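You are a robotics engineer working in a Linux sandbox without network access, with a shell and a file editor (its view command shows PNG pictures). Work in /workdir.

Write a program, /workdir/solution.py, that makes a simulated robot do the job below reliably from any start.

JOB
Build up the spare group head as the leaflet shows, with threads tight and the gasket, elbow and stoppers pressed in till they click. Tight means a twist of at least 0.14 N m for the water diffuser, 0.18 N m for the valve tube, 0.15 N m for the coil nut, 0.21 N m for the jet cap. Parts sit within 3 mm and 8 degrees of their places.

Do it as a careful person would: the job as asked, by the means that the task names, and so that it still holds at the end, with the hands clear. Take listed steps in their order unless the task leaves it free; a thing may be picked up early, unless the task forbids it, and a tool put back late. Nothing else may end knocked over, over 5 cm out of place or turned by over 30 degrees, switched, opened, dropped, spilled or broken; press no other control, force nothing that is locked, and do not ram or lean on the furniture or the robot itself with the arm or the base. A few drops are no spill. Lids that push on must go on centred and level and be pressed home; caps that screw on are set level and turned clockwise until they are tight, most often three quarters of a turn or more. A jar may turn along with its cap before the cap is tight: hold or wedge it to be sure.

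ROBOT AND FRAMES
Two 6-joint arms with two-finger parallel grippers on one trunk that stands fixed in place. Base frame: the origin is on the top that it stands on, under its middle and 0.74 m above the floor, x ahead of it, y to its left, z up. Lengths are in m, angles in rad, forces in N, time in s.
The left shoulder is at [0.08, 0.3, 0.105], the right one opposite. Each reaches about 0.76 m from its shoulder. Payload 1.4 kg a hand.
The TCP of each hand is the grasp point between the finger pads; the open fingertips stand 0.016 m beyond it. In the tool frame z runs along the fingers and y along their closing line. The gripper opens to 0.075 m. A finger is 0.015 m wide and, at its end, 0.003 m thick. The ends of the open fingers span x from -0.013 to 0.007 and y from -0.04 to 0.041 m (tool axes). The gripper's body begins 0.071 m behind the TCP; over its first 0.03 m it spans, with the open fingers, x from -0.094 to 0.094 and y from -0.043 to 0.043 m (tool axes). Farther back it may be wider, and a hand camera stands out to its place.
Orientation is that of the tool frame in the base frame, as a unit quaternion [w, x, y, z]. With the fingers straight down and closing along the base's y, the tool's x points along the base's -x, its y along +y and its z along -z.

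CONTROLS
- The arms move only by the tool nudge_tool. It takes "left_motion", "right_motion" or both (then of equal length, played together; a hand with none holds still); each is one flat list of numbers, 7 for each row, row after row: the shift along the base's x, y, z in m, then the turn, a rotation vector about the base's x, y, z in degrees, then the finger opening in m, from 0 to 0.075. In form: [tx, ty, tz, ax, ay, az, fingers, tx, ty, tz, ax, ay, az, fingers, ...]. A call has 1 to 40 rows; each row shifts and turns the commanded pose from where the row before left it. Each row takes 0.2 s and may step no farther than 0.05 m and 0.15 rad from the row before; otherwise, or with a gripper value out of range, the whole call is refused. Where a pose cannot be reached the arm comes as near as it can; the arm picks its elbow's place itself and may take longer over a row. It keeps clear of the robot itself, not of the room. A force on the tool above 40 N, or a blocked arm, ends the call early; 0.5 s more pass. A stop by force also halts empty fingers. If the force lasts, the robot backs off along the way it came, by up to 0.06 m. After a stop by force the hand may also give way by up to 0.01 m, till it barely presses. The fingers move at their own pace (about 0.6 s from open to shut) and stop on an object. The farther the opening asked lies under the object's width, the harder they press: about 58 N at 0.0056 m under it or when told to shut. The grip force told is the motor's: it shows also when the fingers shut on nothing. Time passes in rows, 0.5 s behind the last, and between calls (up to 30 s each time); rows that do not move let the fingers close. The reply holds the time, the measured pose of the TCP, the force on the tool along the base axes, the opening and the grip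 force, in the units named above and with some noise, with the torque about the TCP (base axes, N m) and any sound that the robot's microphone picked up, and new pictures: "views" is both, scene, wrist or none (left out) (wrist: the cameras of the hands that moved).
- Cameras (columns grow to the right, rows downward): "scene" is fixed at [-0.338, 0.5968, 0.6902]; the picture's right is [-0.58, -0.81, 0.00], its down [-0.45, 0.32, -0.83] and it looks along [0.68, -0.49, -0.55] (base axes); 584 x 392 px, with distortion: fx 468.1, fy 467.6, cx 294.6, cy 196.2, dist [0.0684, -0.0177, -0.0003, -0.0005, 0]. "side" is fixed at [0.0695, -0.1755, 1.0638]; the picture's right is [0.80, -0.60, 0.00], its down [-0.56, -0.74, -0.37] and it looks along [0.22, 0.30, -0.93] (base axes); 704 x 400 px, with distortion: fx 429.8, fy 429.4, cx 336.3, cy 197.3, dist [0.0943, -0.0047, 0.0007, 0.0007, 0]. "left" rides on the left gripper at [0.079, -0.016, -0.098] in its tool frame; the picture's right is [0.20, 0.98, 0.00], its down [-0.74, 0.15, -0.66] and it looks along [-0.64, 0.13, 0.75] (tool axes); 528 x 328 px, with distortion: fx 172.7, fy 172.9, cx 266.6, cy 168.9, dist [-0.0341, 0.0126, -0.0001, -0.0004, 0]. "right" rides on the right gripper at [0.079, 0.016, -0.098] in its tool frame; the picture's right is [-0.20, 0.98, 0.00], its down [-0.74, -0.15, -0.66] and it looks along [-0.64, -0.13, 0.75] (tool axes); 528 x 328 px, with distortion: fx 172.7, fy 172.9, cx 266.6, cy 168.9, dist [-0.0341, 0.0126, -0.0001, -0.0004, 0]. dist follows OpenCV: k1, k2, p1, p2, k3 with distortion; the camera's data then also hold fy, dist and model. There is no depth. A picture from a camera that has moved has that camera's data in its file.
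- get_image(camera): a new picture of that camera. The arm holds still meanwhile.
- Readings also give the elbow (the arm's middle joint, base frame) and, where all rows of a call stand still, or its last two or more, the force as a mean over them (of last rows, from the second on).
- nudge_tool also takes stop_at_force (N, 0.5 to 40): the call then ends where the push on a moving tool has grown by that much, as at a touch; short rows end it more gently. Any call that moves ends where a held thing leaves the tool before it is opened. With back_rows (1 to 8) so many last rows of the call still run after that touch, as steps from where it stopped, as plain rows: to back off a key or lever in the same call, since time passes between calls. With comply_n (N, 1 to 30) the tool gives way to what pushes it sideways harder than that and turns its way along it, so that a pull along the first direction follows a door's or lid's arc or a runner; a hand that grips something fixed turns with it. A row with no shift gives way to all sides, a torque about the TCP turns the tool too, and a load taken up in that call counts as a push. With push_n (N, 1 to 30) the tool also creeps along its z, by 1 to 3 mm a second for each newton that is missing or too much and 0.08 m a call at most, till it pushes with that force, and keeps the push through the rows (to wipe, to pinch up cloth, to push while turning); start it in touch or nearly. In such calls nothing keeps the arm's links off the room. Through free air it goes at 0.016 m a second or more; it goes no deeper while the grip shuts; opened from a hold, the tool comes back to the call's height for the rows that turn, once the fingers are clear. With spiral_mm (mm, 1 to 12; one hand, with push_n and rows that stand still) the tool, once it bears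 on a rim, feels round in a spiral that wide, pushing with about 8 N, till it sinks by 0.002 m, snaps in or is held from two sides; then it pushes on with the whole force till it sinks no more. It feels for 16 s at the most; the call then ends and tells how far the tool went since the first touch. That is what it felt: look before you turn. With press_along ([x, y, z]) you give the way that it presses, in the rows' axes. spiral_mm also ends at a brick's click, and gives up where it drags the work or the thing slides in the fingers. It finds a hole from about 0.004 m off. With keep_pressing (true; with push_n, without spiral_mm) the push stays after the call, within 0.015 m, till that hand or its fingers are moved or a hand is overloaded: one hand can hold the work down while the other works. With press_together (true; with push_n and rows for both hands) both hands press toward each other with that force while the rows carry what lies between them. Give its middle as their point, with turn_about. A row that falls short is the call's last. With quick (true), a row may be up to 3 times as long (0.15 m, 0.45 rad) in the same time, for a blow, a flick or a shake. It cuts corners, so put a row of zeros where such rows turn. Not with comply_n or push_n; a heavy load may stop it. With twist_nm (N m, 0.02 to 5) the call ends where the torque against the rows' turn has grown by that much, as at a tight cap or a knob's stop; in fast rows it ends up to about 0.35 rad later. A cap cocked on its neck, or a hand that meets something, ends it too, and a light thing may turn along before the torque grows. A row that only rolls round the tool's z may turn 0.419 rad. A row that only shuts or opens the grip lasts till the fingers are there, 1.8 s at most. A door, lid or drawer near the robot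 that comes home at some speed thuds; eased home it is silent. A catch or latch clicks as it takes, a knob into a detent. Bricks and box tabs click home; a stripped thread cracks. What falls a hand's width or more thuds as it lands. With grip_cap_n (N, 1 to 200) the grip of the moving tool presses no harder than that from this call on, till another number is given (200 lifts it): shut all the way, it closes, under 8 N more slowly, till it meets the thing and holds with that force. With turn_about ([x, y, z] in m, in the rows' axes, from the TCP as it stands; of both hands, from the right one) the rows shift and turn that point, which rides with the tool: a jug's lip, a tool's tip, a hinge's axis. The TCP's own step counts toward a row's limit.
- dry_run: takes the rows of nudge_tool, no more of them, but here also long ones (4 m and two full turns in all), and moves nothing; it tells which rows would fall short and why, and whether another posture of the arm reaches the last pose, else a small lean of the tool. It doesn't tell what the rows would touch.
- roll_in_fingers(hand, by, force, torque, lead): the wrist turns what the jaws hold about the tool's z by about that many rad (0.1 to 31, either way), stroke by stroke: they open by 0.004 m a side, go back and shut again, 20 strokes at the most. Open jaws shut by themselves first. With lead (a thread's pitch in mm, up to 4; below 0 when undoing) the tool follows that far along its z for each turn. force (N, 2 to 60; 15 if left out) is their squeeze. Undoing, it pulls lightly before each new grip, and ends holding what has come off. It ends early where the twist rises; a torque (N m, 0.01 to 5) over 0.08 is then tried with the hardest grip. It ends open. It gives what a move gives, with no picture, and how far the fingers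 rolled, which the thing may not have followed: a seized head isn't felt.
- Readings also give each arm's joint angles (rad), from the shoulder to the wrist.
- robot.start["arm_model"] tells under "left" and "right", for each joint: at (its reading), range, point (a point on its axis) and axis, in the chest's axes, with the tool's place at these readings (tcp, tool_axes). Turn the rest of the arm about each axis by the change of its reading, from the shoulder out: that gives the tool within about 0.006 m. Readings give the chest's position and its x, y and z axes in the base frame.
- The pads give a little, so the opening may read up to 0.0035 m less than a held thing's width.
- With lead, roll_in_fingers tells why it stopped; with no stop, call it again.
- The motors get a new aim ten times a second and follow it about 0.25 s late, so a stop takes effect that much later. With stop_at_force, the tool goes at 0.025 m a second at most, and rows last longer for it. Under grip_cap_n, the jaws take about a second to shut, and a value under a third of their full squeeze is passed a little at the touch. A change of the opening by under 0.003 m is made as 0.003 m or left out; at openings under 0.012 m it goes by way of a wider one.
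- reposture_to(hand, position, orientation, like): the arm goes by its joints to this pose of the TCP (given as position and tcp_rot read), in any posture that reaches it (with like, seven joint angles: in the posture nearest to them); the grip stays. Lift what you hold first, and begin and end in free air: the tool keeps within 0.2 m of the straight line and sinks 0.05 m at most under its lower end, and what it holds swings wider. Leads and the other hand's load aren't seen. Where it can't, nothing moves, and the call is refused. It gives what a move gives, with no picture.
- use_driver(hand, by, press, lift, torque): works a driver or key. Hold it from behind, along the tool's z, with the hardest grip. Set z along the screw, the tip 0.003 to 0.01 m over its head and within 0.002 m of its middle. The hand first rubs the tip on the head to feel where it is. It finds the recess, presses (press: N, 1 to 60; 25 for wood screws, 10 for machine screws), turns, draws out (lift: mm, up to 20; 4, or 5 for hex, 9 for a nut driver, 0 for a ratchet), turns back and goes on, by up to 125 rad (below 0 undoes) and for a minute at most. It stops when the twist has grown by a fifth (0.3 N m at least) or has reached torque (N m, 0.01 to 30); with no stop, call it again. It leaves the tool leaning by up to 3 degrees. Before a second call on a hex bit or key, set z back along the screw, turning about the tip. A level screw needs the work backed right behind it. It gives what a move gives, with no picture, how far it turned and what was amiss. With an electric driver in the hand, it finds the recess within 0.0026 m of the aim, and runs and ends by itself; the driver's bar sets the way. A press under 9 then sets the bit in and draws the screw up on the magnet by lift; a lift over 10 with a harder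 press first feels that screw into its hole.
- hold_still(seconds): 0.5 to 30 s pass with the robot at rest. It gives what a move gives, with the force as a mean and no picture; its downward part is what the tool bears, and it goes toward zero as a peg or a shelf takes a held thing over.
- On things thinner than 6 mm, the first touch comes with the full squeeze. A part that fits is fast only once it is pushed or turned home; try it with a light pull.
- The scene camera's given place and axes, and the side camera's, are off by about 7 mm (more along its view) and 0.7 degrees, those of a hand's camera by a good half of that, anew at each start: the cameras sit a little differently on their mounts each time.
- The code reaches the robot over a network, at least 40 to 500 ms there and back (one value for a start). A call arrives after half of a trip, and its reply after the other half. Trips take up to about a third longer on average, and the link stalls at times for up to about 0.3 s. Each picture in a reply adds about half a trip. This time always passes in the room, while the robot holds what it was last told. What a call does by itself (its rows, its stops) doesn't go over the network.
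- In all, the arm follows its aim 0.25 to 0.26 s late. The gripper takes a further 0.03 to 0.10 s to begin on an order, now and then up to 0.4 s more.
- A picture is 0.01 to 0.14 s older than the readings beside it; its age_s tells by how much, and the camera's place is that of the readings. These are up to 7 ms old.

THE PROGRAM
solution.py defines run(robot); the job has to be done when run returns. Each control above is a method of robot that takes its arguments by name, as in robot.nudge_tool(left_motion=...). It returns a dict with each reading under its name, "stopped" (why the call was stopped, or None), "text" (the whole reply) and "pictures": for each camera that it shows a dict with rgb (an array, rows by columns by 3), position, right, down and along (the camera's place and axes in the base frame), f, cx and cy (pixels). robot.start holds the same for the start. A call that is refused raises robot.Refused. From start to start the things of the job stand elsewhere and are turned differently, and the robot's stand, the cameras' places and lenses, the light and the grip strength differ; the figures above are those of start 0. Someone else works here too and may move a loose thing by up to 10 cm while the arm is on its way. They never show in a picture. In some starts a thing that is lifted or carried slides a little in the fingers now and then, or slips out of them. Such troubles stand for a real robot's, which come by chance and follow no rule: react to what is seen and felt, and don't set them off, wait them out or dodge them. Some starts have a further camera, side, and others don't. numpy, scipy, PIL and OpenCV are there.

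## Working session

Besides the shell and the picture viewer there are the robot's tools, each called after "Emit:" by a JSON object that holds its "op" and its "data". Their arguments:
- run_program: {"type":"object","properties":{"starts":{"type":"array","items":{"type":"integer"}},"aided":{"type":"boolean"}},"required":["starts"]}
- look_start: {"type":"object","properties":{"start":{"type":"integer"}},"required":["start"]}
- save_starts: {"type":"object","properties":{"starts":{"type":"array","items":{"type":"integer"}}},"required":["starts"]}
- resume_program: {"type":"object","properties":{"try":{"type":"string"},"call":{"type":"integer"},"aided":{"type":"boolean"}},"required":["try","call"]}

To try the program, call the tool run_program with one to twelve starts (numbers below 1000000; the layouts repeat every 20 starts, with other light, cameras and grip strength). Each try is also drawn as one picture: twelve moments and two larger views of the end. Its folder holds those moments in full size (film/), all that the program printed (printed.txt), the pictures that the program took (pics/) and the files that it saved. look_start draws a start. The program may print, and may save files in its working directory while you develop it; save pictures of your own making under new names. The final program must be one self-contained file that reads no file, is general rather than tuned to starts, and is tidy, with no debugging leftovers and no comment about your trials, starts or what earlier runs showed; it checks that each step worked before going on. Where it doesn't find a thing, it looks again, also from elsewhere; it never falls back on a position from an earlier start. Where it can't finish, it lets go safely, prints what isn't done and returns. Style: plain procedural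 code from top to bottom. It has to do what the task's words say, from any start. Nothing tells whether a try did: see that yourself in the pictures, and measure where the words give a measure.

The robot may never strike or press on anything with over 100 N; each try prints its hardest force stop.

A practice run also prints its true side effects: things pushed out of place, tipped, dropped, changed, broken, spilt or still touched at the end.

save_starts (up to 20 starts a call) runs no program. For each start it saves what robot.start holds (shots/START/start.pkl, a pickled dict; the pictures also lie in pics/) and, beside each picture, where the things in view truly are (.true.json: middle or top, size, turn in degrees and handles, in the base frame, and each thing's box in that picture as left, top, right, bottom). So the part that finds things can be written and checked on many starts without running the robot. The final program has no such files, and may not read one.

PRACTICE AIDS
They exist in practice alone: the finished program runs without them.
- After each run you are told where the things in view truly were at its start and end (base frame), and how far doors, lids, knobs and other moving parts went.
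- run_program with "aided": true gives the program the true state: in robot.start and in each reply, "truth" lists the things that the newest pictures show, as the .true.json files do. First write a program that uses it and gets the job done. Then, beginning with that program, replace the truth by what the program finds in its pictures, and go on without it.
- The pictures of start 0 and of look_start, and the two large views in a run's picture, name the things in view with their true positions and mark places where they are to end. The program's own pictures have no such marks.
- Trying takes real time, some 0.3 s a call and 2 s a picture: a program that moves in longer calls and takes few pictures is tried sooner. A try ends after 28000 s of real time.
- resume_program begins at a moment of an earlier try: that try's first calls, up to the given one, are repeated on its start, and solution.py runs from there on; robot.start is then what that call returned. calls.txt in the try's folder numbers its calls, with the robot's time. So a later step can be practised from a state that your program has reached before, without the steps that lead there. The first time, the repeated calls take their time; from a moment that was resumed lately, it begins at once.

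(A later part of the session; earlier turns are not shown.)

```bash
cd /workdir; cat dev/src/e_room.py dev/src/f_survey.py dev/src/f_tracing.py
```

```text
# ---------------------------------------------------------------- the room
# Obstacles are kept as a map of heights. job.ground holds the furniture; the head, the trays and the parts are
# drawn on it, and the map is widened by three margins: for the fingertips, the fingers and the rest of the hand.

CELL, CORNER, CELLS = 2, np.array([-200, -800]), (800, 420)
MARGINS = np.array([2, 5, 11])


def cells(points):
    return (np.asarray(points)[..., :2] - CORNER) / CELL


def rim_points(solid):
    corners = circle(solid.middle, solid.radius, 0, 5)[:, :2] if solid.corners is None else solid.corners
    return np.array([[*corner, z] for corner in corners for z in (solid.low, solid.high)])


def built():
    """The head's shape with the parts that are on it."""
    return HEAD + job.added


def loose(*without):
    """The shapes and poses of the parts that lie about."""
    return [(SHAPES[part.name], part.pose) for part in job.parts
            if part.pose is not None and not any(part is other for other in without)]


def partner(hand):
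    return job.hands[hand is job.hands[0]]


def map_room(hand, *without, least=0):
    """Draws the map afresh for this hand, without these parts."""
    heights = np.zeros(CELLS, "f4")
    for body in ("left tray", "right tray"):
        rim = np.round(cells(moved(body_pose(body), rim_points(TRAY[0])[::2]) * 0.98 + body_pose(body)[:3, 3] * 0.02))
        cv2.fillConvexPoly(heights, rim.astype("i4"), FLOOR)
        cv2.polylines(heights, [rim.astype("i4")], True, TRAY[0].high, 2)
    things = [(built(), body_pose("head")), (ROBOT, at()), (PARKED, at(*parking(partner(hand))[:2, 3]))]
    solids = [moved(pose, rim_points(solid)) for shape, pose in things + loose(*without) for solid in shape]
    for points in sorted(solids, key=lambda points: points[:, 2].max()):
        cv2.fillConvexPoly(heights, cv2.convexHull(np.round(cells(points)).astype("i4")), points[:, 2].max())
    heights = np.maximum(np.maximum(heights, least), job.ground)
    job.heights = np.array([cv2.dilate(heights, round_kernel(2 * margin)) + margin - 2 for margin in MARGINS])


def round_kernel(size):
    return cv2.getStructuringElement(cv2.MORPH_ELLIPSE, (int(size) // CELL | 1,) * 2)


def hand_points(hand, width):
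    """Points all over the hand, in the tool's frame, each with the number of its margin."""
    points = []
    for z in (15, 11, 8, 2, -4, -12, -20, -30, -40, -50, -62):
        front, back = np.interp(z, [-66, -36, 7, 15], [-92, -47, -7.5, -2]), np.interp(z, [10, 15], [7.5, 2])
        thick = np.interp(z, [-62, -16, 16], [27, 7.6, 3.3])
        points += [[x, side * (width / 2 + y), z, z < -4] for side in (1, -1)
                   for x in np.linspace(front, back, 3 - int(front) // 20)
                   for y in (0, np.interp(x, [front, max(front + 1, -8)], [3 + max(0, -z - 40), thick]))]
    body = grid(np.linspace(-94, 10, 6), np.linspace(-1, 1, 5) * max(43, width / 2 + 28), [-68, -104], [2])
    camera = grid([60, 80, 100], np.array([-23, 0, 23]) - 16 * hand.side, [-88, -128], [2])
    return np.vstack([points, body, camera])


def clearance(hand, poses, width, least_margin=0, load=None):
    """How high the hand, the wrist and the load stay above the map in each of these poses."""
    points = hand_points(hand, width)
    if load is not None:
        points = np.vstack([points, np.c_[load, np.zeros(len(load))]])
    motors = (arm_shape(hand, poses)[1][:, :, None] + 38 * np.vstack([np.eye(3)[:2], -np.eye(3)]))
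    places = np.hstack([points[:, :3] @ np.swapaxes(poses[:, :3, :3], 1, 2) + poses[:, None, :3, 3],
                        motors.reshape(len(poses), -1, 3)])
    margin = np.r_[np.maximum(points[:, 3], least_margin), [2] * 10].astype(int)
    index = np.clip(cells(places) + 0.5, 0, np.array(CELLS[::-1]) - 1).astype(int)
    return (places[..., 2] - job.heights[margin, index[..., 1], index[..., 0]]).min(1)


def load_points(hand):
    if hand.held is not None:
        return moved(hand.held.grip, np.vstack([rim_points(solid) for solid in SHAPES[hand.held.name]]))


def polar(hand, radius, swing, z, lean):
    return posture([*hand.base + radius * rotation([0, 0, np.radians(swing)])[:2, 0], z], swing, lean)


def route(hand, goal, width, margin):
    """The shortest way to the goal that keeps clear of everything, over two stops at the most."""
    start, load = where(hand), load_points(hand)
    stops = [raised(end, by) for end in (start, goal) for by in (25, 50, 80, 120)]
    stops += [polar(hand, radius, hand.side * swing, z, lean) for swing in range(-80, 61, 20)
              for radius, z, lean in ((200, 130, 0), (280, 120, 10), (360, 110, 15), (440, 110, 20), (520, 110, 30),
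                                      (240, 190, 20), (320, 180, 25), (400, 180, 25), (480, 170, 30))]
    tightest = min(0.5, reach_margin(hand, [start, goal]).min() - 2)
    stops = [start, goal] + [stop for stop in stops if reach_margin(hand, stop)[0] > tightest + 1.5]
    room = clearance(hand, np.array(stops), width, margin, load)
    known = {}

    def passable(first, second):
        if first != second and (first, second) not in known:
            poses = np.array(steps(hand, stops[first], stops[second], 8))
            ends = [room[end] if end < 2 else 0 for end in (first, second)]
            near = [norm(poses[:, :2, 3] - stops[end][:2, 3], axis=1) < 6 for end in (first, second)]
            least = np.minimum(0, np.minimum(ends[0] * near[0], ends[1] * near[1]) - 3 * (near[0] | near[1]))
            known[first, second] = (reach_margin(hand, poses).min() > tightest
                                    and (clearance(hand, poses, width, margin, load) >= least).all())
        return first == second or known[first, second]

    places = np.array([[*stop[:3, 3], *60 * stop[:2, 0]] for stop in stops])
    apart = norm(places[:, None] - places, axis=2) + 30 * (1 - np.eye(len(stops)))
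    for pair in np.argsort(apart[0][:, None] + apart + apart[1], axis=None):
        first, second = divmod(pair, len(stops))
        if passable(0, first) and passable(second, 1) and passable(first, second):
            return [stops[stop] for stop in dict.fromkeys([first, second, 1]) if stop]
    return None


def parking(hand):
    return polar(hand, 240, 45 * hand.side, 170, 10)


def parked(hand):
    return norm(where(hand)[:3, 3] - parking(hand)[:3, 3]) < 30


def travel(hand, goal, width=None, **options):
    """Takes the hand to the goal by a clear way, after parking the other one."""
    if not parked(partner(hand)):
        travel(partner(hand), parking(partner(hand)))
    widest = opening(hand) if width is None else max(width, opening(hand))
    for least, margin in ((32, 2), (0, 1)):
        map_room(hand, hand.held, least=least)
        stops = route(hand, goal, widest, margin)
        if stops:
            note_sag(hand)
            return move(hand, *[stop for stop in stops[:-1] for _ in range(2)], goal, width=width, **options)
    raise Trouble("no clear way for the %s arm" % hand.name)


def strain(hand, poses, width, rise):
    """How awkward each tool pose is, with the way down to it from this height; inf where it is impossible."""
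    cost = np.zeros(len(poses))
    for height in np.linspace(0, rise, 2 + int(rise / 20)):
        lifted = at(z=height) @ poses
        margin, room = reach_margin(hand, lifted), clearance(hand, lifted, width)
        spare = clearance(hand, at(z=8) @ lifted, width + 6, 1)
        cost = np.maximum(cost, np.where((margin > 1.5) & (room > 0), 0, np.inf)
                          + np.maximum(7 - margin, 0) + np.clip(5 - spare, 0, 20) / 3)
    angles = np.degrees(arm_shape(hand, poses)[0])
    lean = np.degrees(np.arccos(np.clip(-poses[:, 2, 2], -1, 1)))
    return cost + np.abs(angles[:, 4]) / 15 + (angles[:, 5] / 60) ** 2 + lean / 16 + (lean / 14) ** 2


# ---------------------------------------------------------------- finding the head and the trays

# Where the left hand looks from: x, y, z, heading, lean, opening. The right hand does the mirror image.
LOOKOUTS = [(300, 300, 140, 0, 0, 75), (270, 460, 150, 0, 0, 75), (250, 480, 150, 70, 0, 75), (245, 330, 140, 20, 0, 30),
            (300, 360, 130, -85, 0, 75), (290, 170, 130, -100, 0, 75), (270, 140, 140, 0, 0, 75),
            (230, 100, 110, -40, 25, 30), (200, 100, 130, 20, 0, 75), (290, 260, 160, 40, 15, 75)]


def chroma(colours):
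    """Green against red and blue against green, whatever the brightness."""
    return np.diff(np.log(colours + 8), axis=-1)


def map_points(z, every=2):
    rows, columns = np.mgrid[:CELLS[0]:every, :CELLS[1]:every]
    return np.dstack([CORNER[0] + CELL * columns, CORNER[1] + CELL * rows, z + 0 * rows])


def glimpse(view, points, farthest=520):
    """The picture's colours at these points, and how much each counts."""
    ahead = moved(inv(view.camera), points)
    spots = pixels(view, ahead)
    distance = norm(ahead, axis=-1)
    weight = nearest(view.free, spots) * (ahead[..., 2] > 0.4 * distance) * (distance < farthest) * (250 / distance) ** 3
    return sample(view.image, spots), weight


def learn_tint(hand, views):
    """Notes the table's colour, which is the greenest around, as this hand's camera shows it."""
    points = grid(np.arange(120, 380, 8), np.arange(-500, 500, 8), [0])
    tints = np.vstack([chroma(colours[weight > 0]) for colours, weight in (glimpse(view, points) for view in views)])
    green = tints[:, 0] - tints[:, 1]
    hand.tint = np.median(tints[green > np.percentile(green, 70)], axis=0)
    for _ in range(3):
        hand.tint = np.median(tints[norm(tints - hand.tint, axis=1) < 0.06], axis=0)


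def table_and_blue(view, points):
    """Whether the points look like the table, whether like the trays and the head's plate, and their weights."""
    colours, weight = glimpse(view, points)
    tint = chroma(colours) - view.hand.tint
    return norm(tint, axis=-1) < 0.075, (tint[..., 1] > 0.11) & (tint[..., 0] > -0.17), weight


def colour_maps(views):
    total = np.zeros((3, *map_points(0).shape[:2]), "f4")
    for view in views:
        table, blue, weight = table_and_blue(view, map_points(4))
        total += weight * np.array([table, blue, 1 + 0 * weight])
    return total[:2] / (total[2] + 0.05), total[2] / (total[2] + 0.05)


def best_rectangle(inside, around, halves, allowed):
    """The pose of the rectangle that is best filled by one map and framed by the other."""
    offsets = 2 * CELL * np.dstack(np.mgrid[-42:43, -42:43][::-1])
    best = -np.inf, None
    for yaw in range(-90, 90, 4):
        beyond = (np.abs(offsets @ at(yaw=yaw)[:2, :2]) - halves).max(2)
        kernels = [mask / mask.sum() for mask in (beyond < 0, (beyond > 0) & (beyond < 20))]
        merit = allowed * (cv2.filter2D(inside, -1, kernels[0]) + cv2.filter2D(around, -1, kernels[1]) / 2)
        cell = np.unravel_index(merit.argmax(), merit.shape)
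        best = max(best, (merit[cell], at(*map_points(0)[cell], yaw)), key=lambda choice: choice[0])
    return best[1]


def body_shape(body):
    return built() if body == "head" else TRAY


def in_sight(view, body):
    """How much of the body the picture shows, weighted by how near it is."""
    corners = body_shape(body)[0].corners
    points = grid(*np.linspace(corners.min(0), corners.max(0), 9).T, [10])
    return np.minimum(glimpse(view, moved(body_pose(body), points))[1], 1).mean()


def adjust(views, bodies, method, reaches):
    """Fits the calibration and the bodies' places to all the pictures at once."""
    belief, before = inv(job.doubt), job.state
    for reach in reaches:
        square, pull = belief.copy(), belief @ (before - job.state)
        for view in views:
            place_view(view)
            for body in bodies:
                if in_sight(view, body) > 0.05:
                    slopes, noise = body_doubt(view, body)
                    more = method(view, body_shape(body), body_pose(body), reach)
                    share = slopes.T @ inv(more[0] @ noise + np.eye(6) * max(1, reach / 2) ** 2 * 4)
                    square, pull = square + share @ more[0] @ slopes, pull + share @ more[1]
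        job.state = job.state + np.linalg.solve(square, pull)
    job.doubt = inv(square)
    for view in views:
        place_view(view)


def likeness(views, body, pose, method):
    """How well a body that is put at this pose can be laid on the three pictures that show it best."""
    total = 0
    put_body(body, pose, 10, 4)
    for view in sorted(views, key=lambda view: -in_sight(view, body))[:3]:
        slopes, noise = body_doubt(view, body)
        total += fit([view], body_shape(body), pose, slopes @ job.doubt @ slopes.T + noise, (25, 20, 12, 8, 5, 3), method=method).total
    return total


def find_bodies(views, bodies, radius):
    """Finds these bodies afresh, this far from where they were: roughly by colour, then exactly by their edges."""
    (table, blue), known = colour_maps(views)
    points, filled = map_points(0), known - table + blue / 2
    near = (points[..., 0] > 150) & (points[..., 0] < 420)
    for body, side in (("left tray", 1), ("right tray", -1), ("head", 0)):
        if body in bodies:
            allowed = near & (side * points[..., 1] > 60 if side else np.abs(points[..., 1]) < 300)
            allowed &= norm(points - body_pose(body)[:3, 3], axis=2) < radius
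            rough = best_rectangle(blue if side else filled, table, body_shape(body)[0].corners.max(0), allowed)
            ways = [rough, rough @ at(yaw=90)][:1 + abs(side)]
            put_body(body, max(ways, key=lambda pose: likeness(views, body, pose, by_colour)), 15, 6)
        filled[(np.abs(moved(inv(body_pose(body)), points)[..., :2]) < TRAY[0].corners.max(0)).all(2)] = 0
    adjust(views, bodies, by_colour, (30, 25, 20, 15, 10, 7, 5, 4, 3))
    if "head" in bodies:
        near = [view for view in views if in_sight(view, "head") > 0.15]
        ways = [sum(fit([view], built(), body_pose("head") @ at(yaw=yaw), spread(2, 2, 2, 0.5, 0.5, 0.5)).total
                    for view in near) for yaw in (0, 180)]
        job.state[BODIES["head"]][2] += np.pi * np.argmax(ways)
        adjust(near, ["head"], by_edges, (3, 2, 2))
    for view in views:
        place_view(view)


def within(body, points, grow=0):
    half = body_shape(body)[0].corners.max(0)
    return (np.abs(moved(inv(body_pose(body)), points)[..., :2]) < half + grow).all(-1)


def map_ground(views):
    """Maps the furniture: whatever else covers the table, and the bench that begins behind its far edge."""
    points, votes = map_points(0, 1), 0
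    for view in views:
        table, _, weight = table_and_blue(view, points)
        votes += table * np.minimum(weight, 0.5)
    table = cv2.morphologyEx((votes > 0.3).astype("u1"), cv2.MORPH_OPEN, round_kernel(10))
    _, labels, sizes, _ = cv2.connectedComponentsWithStats(table)
    table = labels == 1 + sizes[1:, cv2.CC_STAT_AREA].argmax()
    x, y = points[..., 0], points[..., 1]
    ends = [np.median((x * table).max(1)[np.abs(y[:, 0] - middle) < 150]) for middle in (-200, 200)]
    beyond = x - np.mean(ends) - y * (ends[1] - ends[0]) / 400
    covered = ~table & (beyond < 0) & (x > 130) & ~np.any([within(body, points, 8) for body in BODIES], axis=0)
    covered = cv2.dilate(cv2.morphologyEx(covered.astype("u1"), cv2.MORPH_OPEN, round_kernel(50)), round_kernel(10))
    inside = CELL * cv2.distanceTransform(covered, cv2.DIST_L2, 3)
    job.ground = np.maximum(covered * np.clip(38 + inside / 2, 48, 105), 400 * (beyond > 28)).astype("f4")
    job.bare = (job.ground == 0) & (beyond < 0) & (x > 110)


def steady(view):
    """Shifts the picture's camera a little, so that the bodies in it lie exactly where they are known to be."""
    belief, tool, shift = inv(2 * JITTER), view.tool, np.zeros(6)
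    bodies = [body for body in BODIES if in_sight(view, body) > 0.05]
    for reach in (5, 3, 2):
        square, pull = belief.copy(), -belief @ shift
        for body in bodies:
            across = -carry_twist(inv(body_pose(body)) @ view.tool)
            more = by_colour(view, body_shape(body), body_pose(body), reach)
            square, pull = square + across.T @ more[0] @ across / 2, pull + across.T @ more[1] / 2
        shift += np.linalg.solve(square, pull)
        view.tool = tool @ twist(shift)
        view.camera = view.tool @ view.mount


def best_views(views, place, most=5):
    points = place + grid([-12, 12], [-12, 12], [12])
    weights = [(glimpse(view, points)[1] * visible(view, points)).mean() for view in views]
    return [views[index] for index in np.argsort(weights)[::-1][:most] if weights[index] > 0.2]


# ---------------------------------------------------------------- finding the parts

MIDDLE = np.array([280, 0, 0])
LIKELY, SURE = 0.36, 0.55


def height_of(name):
    return max(solid.high for solid in SHAPES[name])


def girth_of(name):
    return max(solid.radius for solid in SHAPES[name])


def period_of(name):
    """After how many degrees a part looks the same again; nought if it is round."""
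    sides = [len(solid.corners) for solid in SHAPES[name] if solid.corners is not None]
    return 0 if not sides else 60 if sides == [6] else 360


def support(points):
    """The height of what a part would stand on."""
    return np.select([within("head", points), within("left tray", points) | within("right tray", points)],
                     [HEAD[0].high, FLOOR], 0)


def hue(views, name, poses):
    """How well the colours fit the part's own in each pose, from nought to one."""
    solid, own = SHAPES[name][0], np.array(TINTS.get(name, PLAIN))
    radius = (solid.hole + solid.radius) / 2 if solid.hole else solid.radius * (0.75 if name == "valve tube" else 0.4)
    spots = circle(solid.middle, radius, solid.high - 1, 99)[::2, :3]
    points = spots @ np.swapaxes(poses[:, :3, :3], 1, 2) + poses[:, None, :3, 3]
    total, count = np.zeros(len(poses)), 1
    for view in views:
        colours, weight = glimpse(view, points)
        weight = weight * visible(view, points)
        miss = norm(chroma(colours) - view.hand.tint - own, axis=-1) / (0.05 + 0.3 * norm(own - PLAIN))
        total, count = total + ((weight > 0) * np.exp(-miss ** 2 / 2)).sum(1), count + (weight > 0).sum(1)
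    return total / count


def ways_to_rest(name, lying):
    """The poses in which a part may rest on a level top at the origin."""
    if lying:
        tipped = at(-height_of(name) / 2, 0, 0.9 * girth_of(name)) @ twist([0, 0, 0, 0, np.pi / 2, 0])
        return [at(yaw=yaw) @ tipped for yaw in range(0, 360, 15)]
    ways = [at(yaw=yaw) for yaw in {0: [0], 60: [0, 30], 360: [0, 22, 45, 67]}[period_of(name)]]
    return ways + [at(z=PEG_TOP - FLOOR)] * (height_of(name) < 4)


def polish(views, name, pose, sigma=2):
    """Lays a part that rests at a known height on the pictures."""
    shape, period, standing = SHAPES[name], period_of(name), tilt_of(pose) < 45
    place, turned = at(*pose[:3, 3]), at(*-pose[:3, 3]) @ pose
    yaws = np.arange(0, period or 1, 7.5) if standing else span(10, 5)
    for _ in range(2):
        tries = [place @ at(*shift) @ turned for shift in grid(span(1.5 * sigma, 1), span(1.5 * sigma, 1))]
        total, count = scores(views, shape, place @ turned, tries, 3)
        place = at(*tries[np.argmax(total / np.sqrt(count + 10))][:3, 3])
        if len(yaws) == 1:
            break
        tries = [at(yaw=yaw) @ turned for yaw in yaws]
        turned = max(tries, key=lambda turn: np.subtract(*scores(views, shape, place @ turn, [place @ turn], 3) * np.c_[1, 0.1].T))
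        yaws = span(5, 5)
    level = carry_twist(inv(turned))
    doubt = level @ spread(sigma, sigma, 0.5, 0.3, 0.3, 5 if period or not standing else 0.01) @ level.T
    found = fit(views, shape, place @ turned, doubt, (2, 1.5, 1.5))
    found.merit = found.match + 0.35 * hue(views, name, found.pose[None])[0]
    return found


def vacant(part, places):
    """Whether the other parts leave room for this one at these places."""
    free = np.ones(len(places), bool)
    for other in job.parts:
        if other is not part and other.pose is not None:
            apart = norm(places[:, :2] - middle_of(other)[:2], axis=1)
            free &= apart > girth_of(other.name) * 0.8 + girth_of(part.name) * 0.7
    return free


def free_places(part, middle, radius):
    """The places near the middle where the part may stand."""
    places = grid(span(radius, 3), span(radius, 3), [0]) + [*middle[:2], 0]
    places = places[nearest(job.bare, cells(places))]
    places[:, 2] = support(places)
    barred = within("head", places, -8)
    if part.handled:
        barred = hidden(built()[1:], np.array([0, 0, 1e5]), moved(inv(body_pose("head")), places), 3)
    return places[vacant(part, places) & ~barred]


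def middle_of(part):
    return moved(part.pose, [0, 0, height_of(part.name) / 2])


def sightings(views, part, places, lying=False, most=5):
    """The likeliest poses of the part among these places, the best first."""
    shape, rough = SHAPES[part.name], []
    tiles, labels = np.unique(places[:, :2] // 75, axis=0, return_inverse=True)
    for label in range(len(tiles)):
        own = places[labels.ravel() == label]
        near = best_views(views, own.mean(0), 4)
        for way in ways_to_rest(part.name, lying) if near else []:
            poses = np.tile(way, (len(own), 1, 1))
            poses[:, :3, 3] += own
            colour = hue(near, part.name, poses)
            poses, colour = poses[colour > 0.12], colour[colour > 0.12]
            if len(poses):
                total, count = scores(near, shape, at(*own.mean(0)) @ way, poses, max(3, girth_of(part.name) / 3))
                merit = total / (count + 10) + 0.2 * colour
                rough += [(merit[index], poses[index]) for index in np.argsort(-merit)[:12]]
    found = []
    for _, pose in sorted(rough, key=lambda choice: -choice[0]):
        if len(found) < most and all(norm(pose[:3, 3] - other.pose[:3, 3]) > 7 for other in found):
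            found.append(polish(best_views(views, pose[:3, 3]), part.name, pose))
    return sorted(found, key=lambda one: -one.merit)


def candidates(views, part, middle, radius):
    """The likeliest poses of the part near the middle, standing or lying, the best first."""
    places = free_places(part, middle, radius)
    found = sightings(views, part, places)
    if height_of(part.name) > girth_of(part.name) * 1.3 and (part.handled or not found or found[0].merit < SURE):
        found += sightings(views, part, places, lying=True)
    return sorted(found, key=lambda one: -one.merit)


def find_parts(views, parts):
    """Gives each of these parts the best sighting that no other part explains better."""
    choices = [(found, part) for part in parts for found in candidates(views, part, MIDDLE, 700)]
    for found, part in sorted(choices, key=lambda choice: -choice[0].merit):
        if part.pose is None and found.merit > LIKELY and vacant(part, found.pose[None, :3, 3])[0]:
            part.pose = found.pose
            FOUND(part, found)  #dev


def prepare(views):
    """Makes the pictures ready for finding parts in them."""
    for view in views:
        steady(view)
        view.blockers = [(built(), body_pose("head"))]
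    return views


def survey():
    """Looks the table over with both hands, calibrates them, and finds the head, the trays and the parts."""
    views = [new_view(hand, job.reply) for hand in job.hands]
    for hand in job.hands:
        own = []
        for x, y, z, heading, lean, width in LOOKOUTS:
            own.append(look(hand, posture([x, hand.side * y, z], hand.side * heading, lean), width=width, pace=45))
        move(hand, parking(hand), pace=45)
        calibrate_mount(hand, own[:5])
        for view in own:
            aim_view(view)
        learn_tint(hand, own)
        views += own
    for view in views:
        aim_view(view)
    find_bodies(views, BODIES, 1000)
    map_ground(views)
    prepare(views)
    for names in BY_SIZE:
        find_parts(views, [part for part in job.parts if part.name in names])


def look_around(places, turns=(-70, 0, 70)):
    """Pictures of these places from several sides, each by the nearest empty hand."""
    views = []
    for place, turn in itertools.product(places, turns):
        hand = min(job.hands, key=lambda hand: (hand.held is not None, norm(place[:2] - hand.base)))
        radial = bearing(place[:2] - hand.base)
        choices = grid(np.arange(170, 520, 25), span(30, 7.5), place[2] + np.array([80, 100, 125, 155]), [-15, 0, 15, 30])
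        poses = np.array([posture(polar(hand, out, radial + swing, z, 0)[:3, 3], radial + turn, lean)
                          for out, swing, z, lean in choices])
        ahead = (inv(poses @ hand.camera) @ [*place, 1])[:, :3]
        cost = norm(ahead, axis=1) + 250 * norm(ahead / norm(ahead, axis=1)[:, None] - [0, -0.3, 0.954], axis=1)
        map_room(hand, least=50)
        cost[~(reach_margin(hand, poses) > 3) | (clearance(hand, poses, 75, 2) < 5)] = np.inf
        if np.isfinite(cost.min()):
            views.append(new_view(hand, travel(hand, poses[cost.argmin()], 75, rest=2, views="wrist")))
    return views


def find_again(body):
    """Finds a body that has been moved, and takes along the parts that were on it."""
    before = body_pose(body)
    riders = [part for part in job.parts if part.pose is not None and within(body, middle_of(part))]
    find_bodies(look_around(before[:3, 3] + grid([0], [-70, 70], [30])), [body], 140)
    if body != "head":
        put_body(body, body_pose(body) @ at(yaw=180 * (before[:2, 0] @ body_pose(body)[:2, 0] < 0)), 1.5, 0.7)
    for part in riders:
        part.pose = body_pose(body) @ inv(before) @ part.pose
    note("  found again", body, (body_pose(body) - before)[:2, 3].round(), round(yaw_of(inv(before) @ body_pose(body))))  #dev


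def search_views(places):
    """Looks round these places, and goes after any body that is not where it was."""
    views = look_around([np.array([*place[:2], 15]) for place in places])
    for body in BODIES:
        showing = [view for view in views if in_sight(view, body) > 0.25]
        if showing and all(observe(view, body) is None for view in showing):
            find_again(body)
    return prepare(views)


def look_for(part):
    """Searches for a part ever more widely from where it was last, and looks closely at whatever resembles it."""
    part.pose, last, best = None, part.last, SimpleNamespace(merit=LIKELY, pose=None)
    ring = last + np.array([[0, 130, 0], [0, -130, 0], [-100, 0, 0]])
    everywhere = grid([250], [-480, -330, -170, 0, 170, 330, 480], [0])
    for places, radius in (([last], 125), (ring, 250), (everywhere, 1000)):
        for found in candidates(search_views(places), part, last, radius)[:3]:
            place = found.pose[:3, 3]
            if len(places) == 1 and norm((place - last)[:2]) < 5:
                found.merit += 0.12
            elif found.merit > 0.3 and (len(places) > 1 or norm((place - last)[:2]) > 45):
                found = max(candidates(search_views([place]), part, place, 25), key=lambda one: one.merit, default=best)
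            note("  candidate", found.pose if found.pose is None else found.pose[:3, 3].round(), "%.2f" % found.merit, true_local(part.name))  #dev
            best = max(best, found, key=lambda one: one.merit)
            if best.merit > SURE:
                break
        if best.merit > SURE:
            break
    if best.pose is None:
        raise Trouble("the %s is nowhere to be seen" % part.name)
    part.pose, part.seen_closely = best.pose, True
    FOUND(part, best)  #dev


def sight_head(view):
    """Returns the head's pose as this picture shows it."""
    shift = observe(view, "head")
    if shift is None:
        believed = body_pose("head")
        put_body("head", seek([view], built(), believed, span(18, 2), span(18, 2), span(9, 1.5), spacing=6), 2, 1)
        shift = observe(view, "head")
        if shift is None:
            put_body("head", believed, 2, 1)
            job.head_lost = True
            raise Trouble("the head is not where it was")
    return shift @ body_pose("head")
```

```bash
cd /workdir; cat dev/src/g_handling.py dev/src/h_job.py
```

```text
# ---------------------------------------------------------------- planning a carry

def lies(part):
    return tilt_of(part.pose) > 45


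def is_thin(part):
    return height_of(part.name) < 4


def leans_for(part):
    """The angles between the fingers and the part's axis that are worth trying."""
    if lies(part):
        return [side * lean for side in (1, -1) for lean in (45, 50, 55, 60, 65, 70, 80, 90, 100)]
    return [0, 5, 10, 15, 20, 25, 30, 35, 40, -10, -20]


def grips(part, lean, lift):
    """The tool's poses, in the part's frame, in which it may hold the part."""
    how, headings = part.how, np.arange(0, 360, 10)
    if lies(part):
        headings = bearing(part.pose[2, :2]) + np.array([0, 180])
    elif how.turn == 180:
        headings = np.add.outer([90, 270], span(30, 15)).ravel()
    elif how.turn:
        headings = np.arange(0, 360, how.turn) + 90
    return np.array([posture([0, 0, how.hold], heading, lean) @ at(0, aside, how.depth - TIP - lift)
                     for heading in headings for aside in {how.aside, -how.aside}])


def pick_strain(hand, part, poses):
    return strain(hand, poses, min(75, part.how.width + 9), 30)


def place_strain(hand, part, poses, rise):
    return strain(hand, at(z=4) @ poses, part.how.width + 5, rise)


def pick_costs(hand, part):
    """For each lean of the tool, the grips with which the hand can take the part, and their costs."""
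    choices = []
    for lean in leans_for(part):
        for lift in (0, 1.5, 3):
            holds = grips(part, lean, lift)
            cost = pick_strain(hand, part, part.pose @ holds) + 2 * lift
            usable = np.flatnonzero(np.isfinite(cost)) if part.how.keyed else np.argsort(cost)[:1]
            choices += [(cost[index], holds[index]) for index in usable if np.isfinite(cost[index])]
            if np.isfinite(cost.min()):
                break
    return sorted(choices, key=lambda choice: choice[0])


def plan_carry(part, targets, rise, onward=0):
    """The least awkward way to take the part to one of the targets, coming down on it from this height."""
    best = SimpleNamespace(cost=np.inf)
    for hand in job.hands:
        map_room(hand, part)
        for pick, hold in pick_costs(hand, part):
            if pick < best.cost:
                cost = pick + place_strain(hand, part, targets @ hold, rise) + onward
                if cost.min() < best.cost:
                    best = SimpleNamespace(cost=cost.min(), hand=hand, hold=hold, target=targets[cost.argmin()])
    return best


def seats(part):
    """The poses in which the fingers may leave the part on the head."""
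    how = part.how
    return np.array([body_pose("head") @ how.seat @ at(z=how.drop, yaw=yaw) for yaw in range(0, 1 if how.keyed else 360, 10)])


def approach_of(how):
    """From how high above the place where it is let go a part is brought down on the head."""
    return how.entry - how.seat[2, 3] - how.drop + 3


def resting_places(part, level):
    """Poses on the bare table, well clear of everything, for a part that rests at the origin in the level pose."""
    map_room(job.hands[0], part)
    places = grid(np.arange(150, 420, 25), np.arange(-300, 301, 25), [0])
    room = cv2.distanceTransform(((job.heights[0] == 0) & job.bare).astype("u1"), cv2.DIST_L2, 3) * CELL
    places = places[nearest(room, cells(places)) > girth_of(part.name) + 18]
    return np.array([at(*place, yaw) @ level for place in places for yaw in range(0, 360, 20)]).reshape(-1, 4, 4)


def plan_relay(part):
    """A carry to a place on the table from which the part can then be fitted."""
    middle = middle_of(part)
    poses = resting_places(part, at(-middle[0], -middle[1], -support(middle)) @ part.pose)
    onward = np.full(len(poses), np.inf)
    for hand, lean in itertools.product(job.hands if len(poses) else [], leans_for(part)):
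        map_room(hand, part)
        for hold in grips(part, lean, 1.5)[:None if lies(part) or part.how.keyed else 1]:
            fitting = place_strain(hand, part, seats(part) @ hold, approach_of(part.how) + 8).min()
            if fitting < np.inf:
                onward = np.minimum(onward, fitting + pick_strain(hand, part, poses @ hold))
    plan = plan_carry(part, poses[onward < np.inf], 30, onward[onward < np.inf]) if np.isfinite(onward).any() else None
    if plan is None or plan.cost == np.inf:
        raise Trouble("neither arm can bring the %s to the head" % part.name)
    return plan


# ---------------------------------------------------------------- picking up and putting down

def sight_part(view, part):
    """Fits a resting part in a close picture, at the height at which that picture shows the tray or the head."""
    body = max(BODIES, key=lambda body: in_sight(view, body))
    view.blockers = loose(part)
    shift = observe(view, body) if in_sight(view, body) > 0.1 else None
    guess = part.pose
    if shift is not None:
        guess = at(*moved(shift, guess[:3, 3]) - guess[:3, 3]) @ guess
    found = polish([view], part.name, guess, 4)
    if found.match < 0.35:
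        farther = polish([view], part.name, guess, 10)
        found = farther if farther.match > found.match + 0.15 else found
    found.turn = np.degrees(untwist(found.pose @ inv(guess))[5])
    found.pose = at(*found.pose[:3, 3], found.turn) @ frame(guess[:3, :3], 0)
    return found


def holds_part(hand, part):
    return part.how.width - 5 < opening(hand) < part.how.width * 1.16 + 2


def pick_up(hand, part, hold):
    """Takes the part. Returns False without touching it if it lies otherwise than the grip was planned for."""
    how = part.how
    travel(hand, raised(part.pose @ hold, 32), min(75, how.width + 12))
    note_sag(hand)
    view = look(hand, raised(part.pose @ hold, 32), pace=8)
    found = sight_part(view, part)
    DEBUG(view, part, found, "pick")  #dev
    trusted, part.seen_closely = part.seen_closely, False
    if found.match < 0.2 and not trusted:
        part.pose = None
        raise Trouble("the %s is not where it was" % part.name)
    shifted = norm(found.pose[:3, 3] - part.pose[:3, 3])
    part.pose = found.pose if found.match > 0.1 else part.pose
    if found.match > 0.2 and (abs(found.turn) > 15 or shifted > 9):
        return False
    goal = raised(part.pose @ hold, -part.deeper)
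    settle(hand, raised(goal, 12), 0.7, 3)
    if lies(part) or is_thin(part) and part.pose[2, 3] < support(middle_of(part)) + 4:
        lower(hand, raised(goal, -6))
        relax(hand)
    else:
        move(hand, goal, pace=5)
        settle(hand, goal, 0.7, 3)
    view = look(hand, width=0, rest=8, grip_cap_n=how.squeeze)
    note("  gripped", job.robot.n, round(opening(hand), 1), job.reply[hand.name + "_grasp_force"], (where(hand)[:3, 3] - goal[:3, 3]).round(1))  #dev
    if not holds_part(hand, part):
        part.deeper = min(part.deeper + 1.5, 3) * is_thin(part)
        raise Trouble("the fingers missed the %s" % part.name)
    guess = view.tool @ at(0, (inv(hold) - inv(view.tool) @ part.pose)[1, 3], 0) @ inv(view.tool) @ part.pose
    held = carry_twist(inv(guess) @ frame(view.tool[:3, :3], guess[:3, 3]))
    found = fit([view], SHAPES[part.name], guess, held @ spread(0.8, 0.2, 0.3, 0.2, 0.5, 4 * bool(how.turn) + 0.01) @ held.T)
    DEBUG(view, part, found, "low")  #dev
    hand.held, part.grip, part.pose, part.handled = part, inv(view.tool) @ found.pose, None, True
    see_load(hand, look(hand, raised(where(hand), 32), pace=10))
    return True


def see_load(hand, view):
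    """Checks that the part is still in the fingers, and follows it if it sits otherwise in them than believed."""
    part = hand.held
    shape, pose = SHAPES[part.name], view.tool @ part.grip
    if not holds_part(hand, part):
        raise Trouble("the %s has slipped out" % part.name)
    ahead = at(yaw=yaw_of(view.tool))[:3, 0]
    shifts = [way * ahead for way in np.r_[0, -1.5:3.6:0.5]] + [[0, 0, -slide] for slide in np.arange(2, 12, 0.5)]
    total, count = scores([view], shape, pose, [at(*shift) @ pose for shift in shifts])
    merits = total / (count + 10)
    DEBUG(view, part, SimpleNamespace(pose=pose, match=merits[0], count=count[0]), "held %s:%.2f" % (np.round([np.dot(shifts[merits.argmax()], ahead), shifts[merits.argmax()][2]], 1), merits.max()))  #dev
    if merits.max() > max(0.25, merits[0] + 0.1):
        part.grip = inv(view.tool) @ at(*shifts[merits.argmax()]) @ pose


def release(hand):
    """Takes the strain off and opens the fingers."""
    part = hand.held
    relax(hand)
    part.pose, hand.held = where(hand) @ part.grip, None
    part.last = middle_of(part)
    play(hand, [], min(75, opening(hand) + 8), rest=3)
    note("  open", job.robot.n, true_local(part.name))  #dev


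def put_down(hand, pose):
    part = hand.held
    see_load(hand, new_view(hand, travel(hand, raised(pose, 32) @ inv(part.grip), rest=2, views="wrist")))
    settle(hand, raised(pose, 12) @ inv(part.grip), 1, 3)
    lower(hand, raised(pose, -5) @ inv(part.grip))
    release(hand)
    part.pose = at(*part.pose[:2, 3] - pose[:2, 3]) @ pose
    move(hand, raised(where(hand), 35), pace=10)


def set_aside(hand):
    """Puts the held part down on the table, upright if the arm can manage that, else as it hangs."""
    part = hand.held
    now = where(hand) @ part.grip
    level = at() if tilt_of(now) < 30 or tilt_of(part.grip) > 140 else ways_to_rest(part.name, True)[0]
    level = level @ at(yaw=bearing(level[2, :2]) - bearing(-part.grip[2, :2]))
    poses = resting_places(part, level)
    map_room(hand, part)
    cost = place_strain(hand, part, poses @ inv(part.grip), 30) + norm(poses[:, :3, 3] - now[:3, 3], axis=1) / 50
    if not np.isfinite(cost).any():
        raise Trouble("no place to put the %s down" % part.name)
    put_down(hand, poses[cost.argmin()])


# ---------------------------------------------------------------- fitting

# Where a part that is held up is tried next: ahead of the hand's camera and to its left.
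PECKS = [(-1.8, 0), (1.8, 0), (0, 1.8), (0, -1.8), (-3.5, 0), (3.5, 0), (-2, 2), (2, -2), (2, 2), (-2, -2)]


def line_up(hand, seat):
    """Brings the held part over its seat, which is given in the head's frame. Returns the tool's goal on the seat."""
    part, rise = hand.held, approach_of(hand.held.how)
    goal = body_pose("head") @ seat @ inv(part.grip)
    travel(hand, raised(goal, rise + 14))
    for height in (rise + 14, rise + 1):
        note_sag(hand)
        view = look(hand, raised(goal, height), pace=8)
        see_load(hand, view)
        view.blockers = [(SHAPES[part.name], view.tool @ part.grip)] + loose()
        goal = sight_head(view) @ seat @ inv(part.grip)
    settle(hand, raised(goal, rise), 0.5)
    note("  over", job.robot.n, true_local(part.name))  #dev
    return goal


def push(hand, goal, most):
    """Bears down until something clicks or the force is this great. Tells whether it clicked."""
    clicks = job.clicks
    for _ in range(25):
        sink(hand, goal, 5)
        note("  push", job.robot.n, (where(hand)[:3, 3] - goal[:3, 3]).round(1), force(hand), true_local(job.current.name))  #dev
        if job.clicks > clicks or force(hand)[2] > most or height_over(hand, goal) < -7:
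            break
    return job.clicks > clicks


def insert(hand, seat):
    """Lowers the held part on its seat, trying beside it wherever it is held up, and lets it go."""
    part, clicks = hand.held, job.clicks
    how, goal = part.how, line_up(hand, seat)
    slack, beyond = how.slack + part.deeper, 0 if how.press else 3
    spot, middle, lowest, pecks = goal, goal, np.inf, []
    for _ in range(18):
        lower(hand, raised(spot, -beyond), 6 if height_over(hand, goal) > 30 else 4)
        if height_over(hand, goal) > slack and is_thin(part) and spot is middle:
            play(hand, [], rest=2, push_n=12, spiral_mm=3, press_along=[0, 0, -1])
            note("  felt", job.robot.n, (where(hand)[:3, 3] - goal[:3, 3]).round(1), force(hand), true_local(how.name))  #dev
        height = height_over(hand, goal)
        if not holds_part(hand, part):
            raise Trouble("the %s has slipped out" % part.name)
        if height < slack:
            if how.press == 0 and job.clicks == clicks:
                push(hand, at(*(where(hand) - goal)[:2, 3]) @ goal, 30)
            part.placed, part.clicked = True, job.clicks > clicks
            return release(hand)
        if height < lowest - 3:
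            middle, lowest, pecks = at(*(where(hand) - goal)[:2, 3]) @ goal, height, list(PECKS)
        if not pecks:
            break
        spot = at(*moved(at(yaw=yaw_of(goal)), [*pecks.pop(0), 0])) @ middle
        note("  peck", job.robot.n, round(height, 1), len(pecks))  #dev
        move(hand, raised(where(hand), 4), raised(spot, height + 4), pace=6)
        sink(hand, spot, 0)
    raise Trouble("the %s does not go on" % how.name)


def on_seat(views, part, head):
    """How well the pictures show the part on its seat, and at which height above it they show it best."""
    shape, seat = SHAPES[part.name], head @ part.how.seat
    seat = seat @ at(yaw=yaw_of(inv(seat) @ part.pose))
    rises, shifts, merits = np.arange(-2, part.how.entry - part.how.seat[2, 3] + 3), grid([-1, 0, 1], [-1, 0, 1]), []
    for view in views:
        view.blockers = [(built(), head)]
    for rise in rises:
        total, count = scores(views, shape, raised(seat, rise), [at(*shift, rise) @ seat for shift in shifts])
        merits.append((total / (count + 10) - 0.03 * norm(shifts, axis=1)).max())
    best, seated = np.argmax(merits), np.max(np.array(merits)[rises < part.how.drop + 4])
    DEBUG(views[0], part, SimpleNamespace(pose=raised(seat, rises[best]), match=merits[best], count=0), "insp %d" % rises[best])  #dev
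    note("  inspect", np.round(merits[:14], 2), true_local(part.name))  #dev
    return SimpleNamespace(seated=seated, match=merits[best], pose=raised(seat, rises[best]))


def inspect(hand, part):
    """Checks that a part that was let go sits on its seat; if not, notes where it is instead."""
    view = look(hand, raised(where(hand), 30), pace=10)
    view.blockers = [(SHAPES[part.name], body_pose("head") @ part.how.seat)] + loose(part)
    found = on_seat([view], part, sight_head(view))
    if found.seated < 0.2 or found.match > found.seated + 0.1:
        place = moved(body_pose("head") @ part.how.seat, [0, 0, height_of(part.name) / 2])
        views = [view] + look_around([place], (-60, 60))
        for view in views[1:]:
            shift = observe(view, "head")
            view.camera = view.camera if shift is None else inv(shift) @ view.camera
        found = on_seat(views, part, body_pose("head"))
        elsewhere = candidates(views, part, place, 130) if found.match < 0.2 else []
        note("  elsewhere", [(one.pose[:3, 3].round(), round(one.merit, 2)) for one in elsewhere[:2]])  #dev
        if elsewhere and elsewhere[0].merit > SURE:
            part.placed, part.pose, part.last = False, None, elsewhere[0].pose[:3, 3]
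            raise Trouble("the %s has fallen off" % part.name)
        if found.match > max(0.25, found.seated + 0.1):
            part.placed, part.pose = False, found.pose
            raise Trouble("the %s sits too high" % part.name)


def sweep(hand, part, width):
    """How far the hand can turn a part on the head clockwise in one stroke, and the pose to begin in."""
    best, how = SimpleNamespace(worth=0, stroke=0), part.how
    map_room(hand, part)
    for lean in (0, 10, 20, 30):
        poses = np.array([at(*part.pose[:3, 3]) @ posture([0, 0, how.hold], -heading, lean) @ at(z=how.depth - TIP)
                          for heading in range(0, 360, 5)])
        roll = np.degrees(solve_arm(hand, poses)[:, 5])
        free = np.isfinite(strain(hand, at(z=3) @ poses, width, 0)) & (np.abs(roll) < 110)
        for first in np.flatnonzero(free):
            stroke = 5 * (np.roll(free, -first).argmin() - 1)
            if stroke - 2 * lean > best.worth:
                best = SimpleNamespace(worth=stroke - 2 * lean, stroke=stroke, start=poses[first])
        if best.stroke >= 60:
            break
    return best


def turning(hand, place, angles, lead=0):
    """The commands that turn the tool clockwise about an upright axis, sinking by the lead for each degree."""
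    read_true = read_pose(hand) @ inv(where(hand))
    pivot = moved(read_true, place) - offset(hand)[:3]
    return [at(*pivot - [0, 0, lead * angle]) @ frame(rotation(-np.radians(angle) * read_true[:3, 2]), 0) @ at(*-pivot) @ hand.aim
            for angle in angles]


def tighten(hand, place, torque):
    """Turns on in small steps as long as the part resists. Tells whether it reached the torque."""
    felt = [0]
    for count in range(14):
        felt.append(play(hand, turning(hand, place, [2.5]), rest=1)[hand.name + "_wrist_torque"][2])
        if min(felt[-2:]) > torque or count > 3 and max(felt[-2:]) < 0.2:
            break
    note("  tighten", np.round(felt, 2), true_local(job.current.name), true_local("solenoid coil") if job.current.name == "coil nut" else "")  #dev
    return min(felt[-2:]) > torque


def screw(part):
    """Turns a part that sits on its thread clockwise, stroke by stroke, until it is tight. Returns the hand."""
    how, width, lead = part.how, part.how.width + 12, part.how.drop / part.how.thread
    seat, last = body_pose("head") @ how.seat, max(how.thread, part.turned) + 600
    part.pose = raised(seat, max(0, how.drop - lead * part.turned))
    hand = max(job.hands, key=lambda hand: sweep(hand, part, width).worth - norm(where(hand)[:3, 3] - seat[:3, 3]) / 10)
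    if sweep(hand, part, width).stroke < 20:
        raise Trouble("no room to turn the %s" % part.name)
    view = new_view(hand, travel(hand, raised(sweep(hand, part, width).start, 25), width, rest=2, views="wrist"))
    view.blockers = [(SHAPES[part.name], part.pose)] + loose(part)
    seat = sight_head(view) @ how.seat
    plan = None
    while part.turned < last:
        part.pose = raised(seat, max(0, how.drop - lead * part.turned))
        first, plan = plan is None, sweep(hand, part, width)
        if plan.stroke < 15:
            raise Trouble("no room to turn the %s" % part.name)
        if first:
            settle(hand, raised(plan.start, 12), 1, 2)
            sag = hand.sag
        hand.sag = sag
        play(hand, steps(hand, hand.aim, order(hand, raised(plan.start, 1), sag), 8, 22, 12), width)
        settle(hand, plan.start, 1, 3)
        sag, heading = hand.sag, yaw_of(where(hand))
        play(hand, [], 0, rest=5, grip_cap_n=200)
        if not holds_part(hand, part):
            raise Trouble("the fingers missed the %s" % part.name)
        fast = np.clip(how.thread - 200 - part.turned, 0, plan.stroke) // 20 * 20
        angles = np.r_[np.arange(20, fast + 1, 20), np.arange(fast + 8, plan.stroke + 1, 8)]
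        poses = turning(hand, part.pose[:3, 3], angles, lead)
        reply = play(hand, [raised(pose, -1.5 * (part.turned < 300)) for pose in poses], twist_nm=0.2)
        note("  stroke", job.robot.n, hand.name, round(part.turned), plan.stroke, (where(hand)[:3, 3] - plan.start[:3, 3]).round(1), round(opening(hand), 1), job.reply[hand.name + "_wrist_torque"], true_local(part.name), true_local("solenoid coil") if part.name == "coil nut" else "")  #dev
        if reply["stopped"]:
            play(hand, [raised(hand.aim, -sag[2])])
        tight = reply["stopped"] and tighten(hand, part.pose[:3, 3], how.torque + 0.22)
        part.turned += max(20, (heading - yaw_of(where(hand)) + 60) % 360 - 60)
        if tight:
            relax(hand)
        play(hand, [], width, rest=2)
        if tight:
            note("  tight after", round(part.turned))  #dev
            return hand
    raise Trouble("the %s did not come tight" % part.name)


def press(part):
    """Pushes a part that lies on its seat home with the fingertips, from up to three sides. Returns the hand."""
    how, choices, tried = part.how, [], []
    top = how.seat @ at(z=height_of(part.name))
    for hand, lean in itertools.product(job.hands, (0, 10, 20, 30)):
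        map_room(hand, part)
        poses = np.array([top @ posture([0, 0, 0], heading, lean) @ at(z=-TIP) for heading in range(0, 360, 10)])
        cost = strain(hand, at(z=12) @ body_pose("head") @ poses, how.press, 20) + 2 * parked(hand) + lean / 3
        choices += [(one, hand, pose) for one, pose in zip(cost, poses) if one < np.inf]
    for _, hand, pose in sorted(choices, key=lambda choice: choice[0]):
        if all(abs(wrap(yaw_of(pose) - heading, 180)) > 50 for heading in tried):
            tried.append(yaw_of(pose))
            view = new_view(hand, travel(hand, raised(body_pose("head") @ pose, 30), max(how.press, 40), rest=2, views="wrist"))
            view.blockers = [(SHAPES[part.name], part.pose)] + loose(part)
            goal = sight_head(view) @ pose
            play(hand, [], how.press, rest=3)
            settle(hand, raised(goal, 14))
            part.clicked = push(hand, goal, 33)
            move(hand, raised(where(hand), 15), pace=10)
            if part.clicked:
                return hand
    raise Trouble("the %s did not click" % part.name)


# ---------------------------------------------------------------- the job

def fetch(part):
    """Finds the part and takes it with a hand that can fit it, by way of the table if need be."""
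    for _ in range(6):
        if part.pose is None:
            look_for(part)
        part.last = middle_of(part)
        plan = plan_carry(part, seats(part), approach_of(part.how) + 8)
        direct = plan.cost < 45
        if not direct:
            plan = plan_relay(part)
        note(" plan", job.robot.n, plan.hand.name, "cost %.1f lean %.0f" % (plan.cost, 180 - tilt_of(plan.hold)), "direct" if direct else plan.target[:3, 3])  #dev
        if pick_up(plan.hand, part, plan.hold):
            if direct:
                return plan.hand, inv(body_pose("head")) @ plan.target
            put_down(plan.hand, plan.target)
    raise Trouble("the %s could not be fetched" % part.name)


def add_to_head(part):
    """Makes a fitted part a piece of the head's shape."""
    how = part.how
    for solid in SHAPES[part.name]:
        low, high = solid.low + how.seat[2, 3], solid.high + how.seat[2, 3]
        if solid.corners is not None and how.keyed:
            job.added.append(prism(solid.corners + how.seat[:2, 3], low, high, "", solid.hole))
        else:
            edges = solid.edges.replace("b", "") if solid.corners is None else ""
            job.added.append(disc(solid.radius, low, high, edges, solid.hole, *how.seat[:2, 3]))
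    job.parts = [other for other in job.parts if other is not part]


def recover(part):
    """Gets the hands clear after a step that went wrong, and notes whether the part has been lost."""
    for hand in job.hands:
        if not parked(hand) or hand.held is not None:
            move(hand, where(hand), pace=6, rest=4)
            if hand.held is not None and opening(hand) < part.how.width - 5:
                part.last, hand.held = where(hand)[:3, 3], None
            if hand.held is None:
                play(hand, [], min(75, max(opening(hand), part.how.width) + 8), rest=3)
            goals = [raised(where(hand), by) for by in (25, 12, 0)]
            move(hand, goals[np.argmax(reach_margin(hand, goals) > -8)], pace=10)
    if job.head_lost:
        job.head_lost = False
        find_again("head")


def fit_part(part):
    """One step of the leaflet. After a mishap it goes on from wherever the part then is."""
    how, hand, seat, refused = part.how, None, None, 0
    for attempt in range(8):
        try:
            if attempt:
                recover(part)
            if hand is not None and hand.held is not None and (seat is None or refused > 1):
                set_aside(hand)
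            if part.placed and attempt and not part.clicked:
                inspect(hand, part)
            if not part.placed:
                if hand is None or hand.held is None:
                    hand, seat, refused = None, None, 0
                    hand, seat = fetch(part)
                refused += 1
                insert(hand, seat)
                if not how.torque and how.press is None:
                    inspect(hand, part)
            if how.torque:
                hand = screw(part)
            elif how.press is not None and not part.clicked:
                hand = press(part)
            return add_to_head(part)
        except (Trouble, job.robot.Refused) as trouble:
            note("TROUBLE", job.robot.n, trouble, true_local(part.name))  #dev
            hand = next((one for one in job.hands if one.held is not None), hand)
            reason = trouble
    raise Trouble(reason)


def start_job(robot):
    job.robot, job.reply, job.clicks, job.added, job.head_lost = robot, dict(robot.start), 0, [], False
    start_calibration()
    job.hands = [new_hand("left", 0), new_hand("right", 1)]
    job.parts = [SimpleNamespace(name=how.name, how=how, pose=None, last=MIDDLE, seen_closely=False, handled=False,
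                                 deeper=0, placed=False, turned=0, clicked=False) for how in LEAFLET]


def finish():
    """Puts down what a hand still holds and takes both hands away from the work."""
    for hand in job.hands:
        if hand.held is not None:
            set_aside(hand)
    for hand in job.hands:
        if not parked(hand):
            travel(hand, parking(hand))
```

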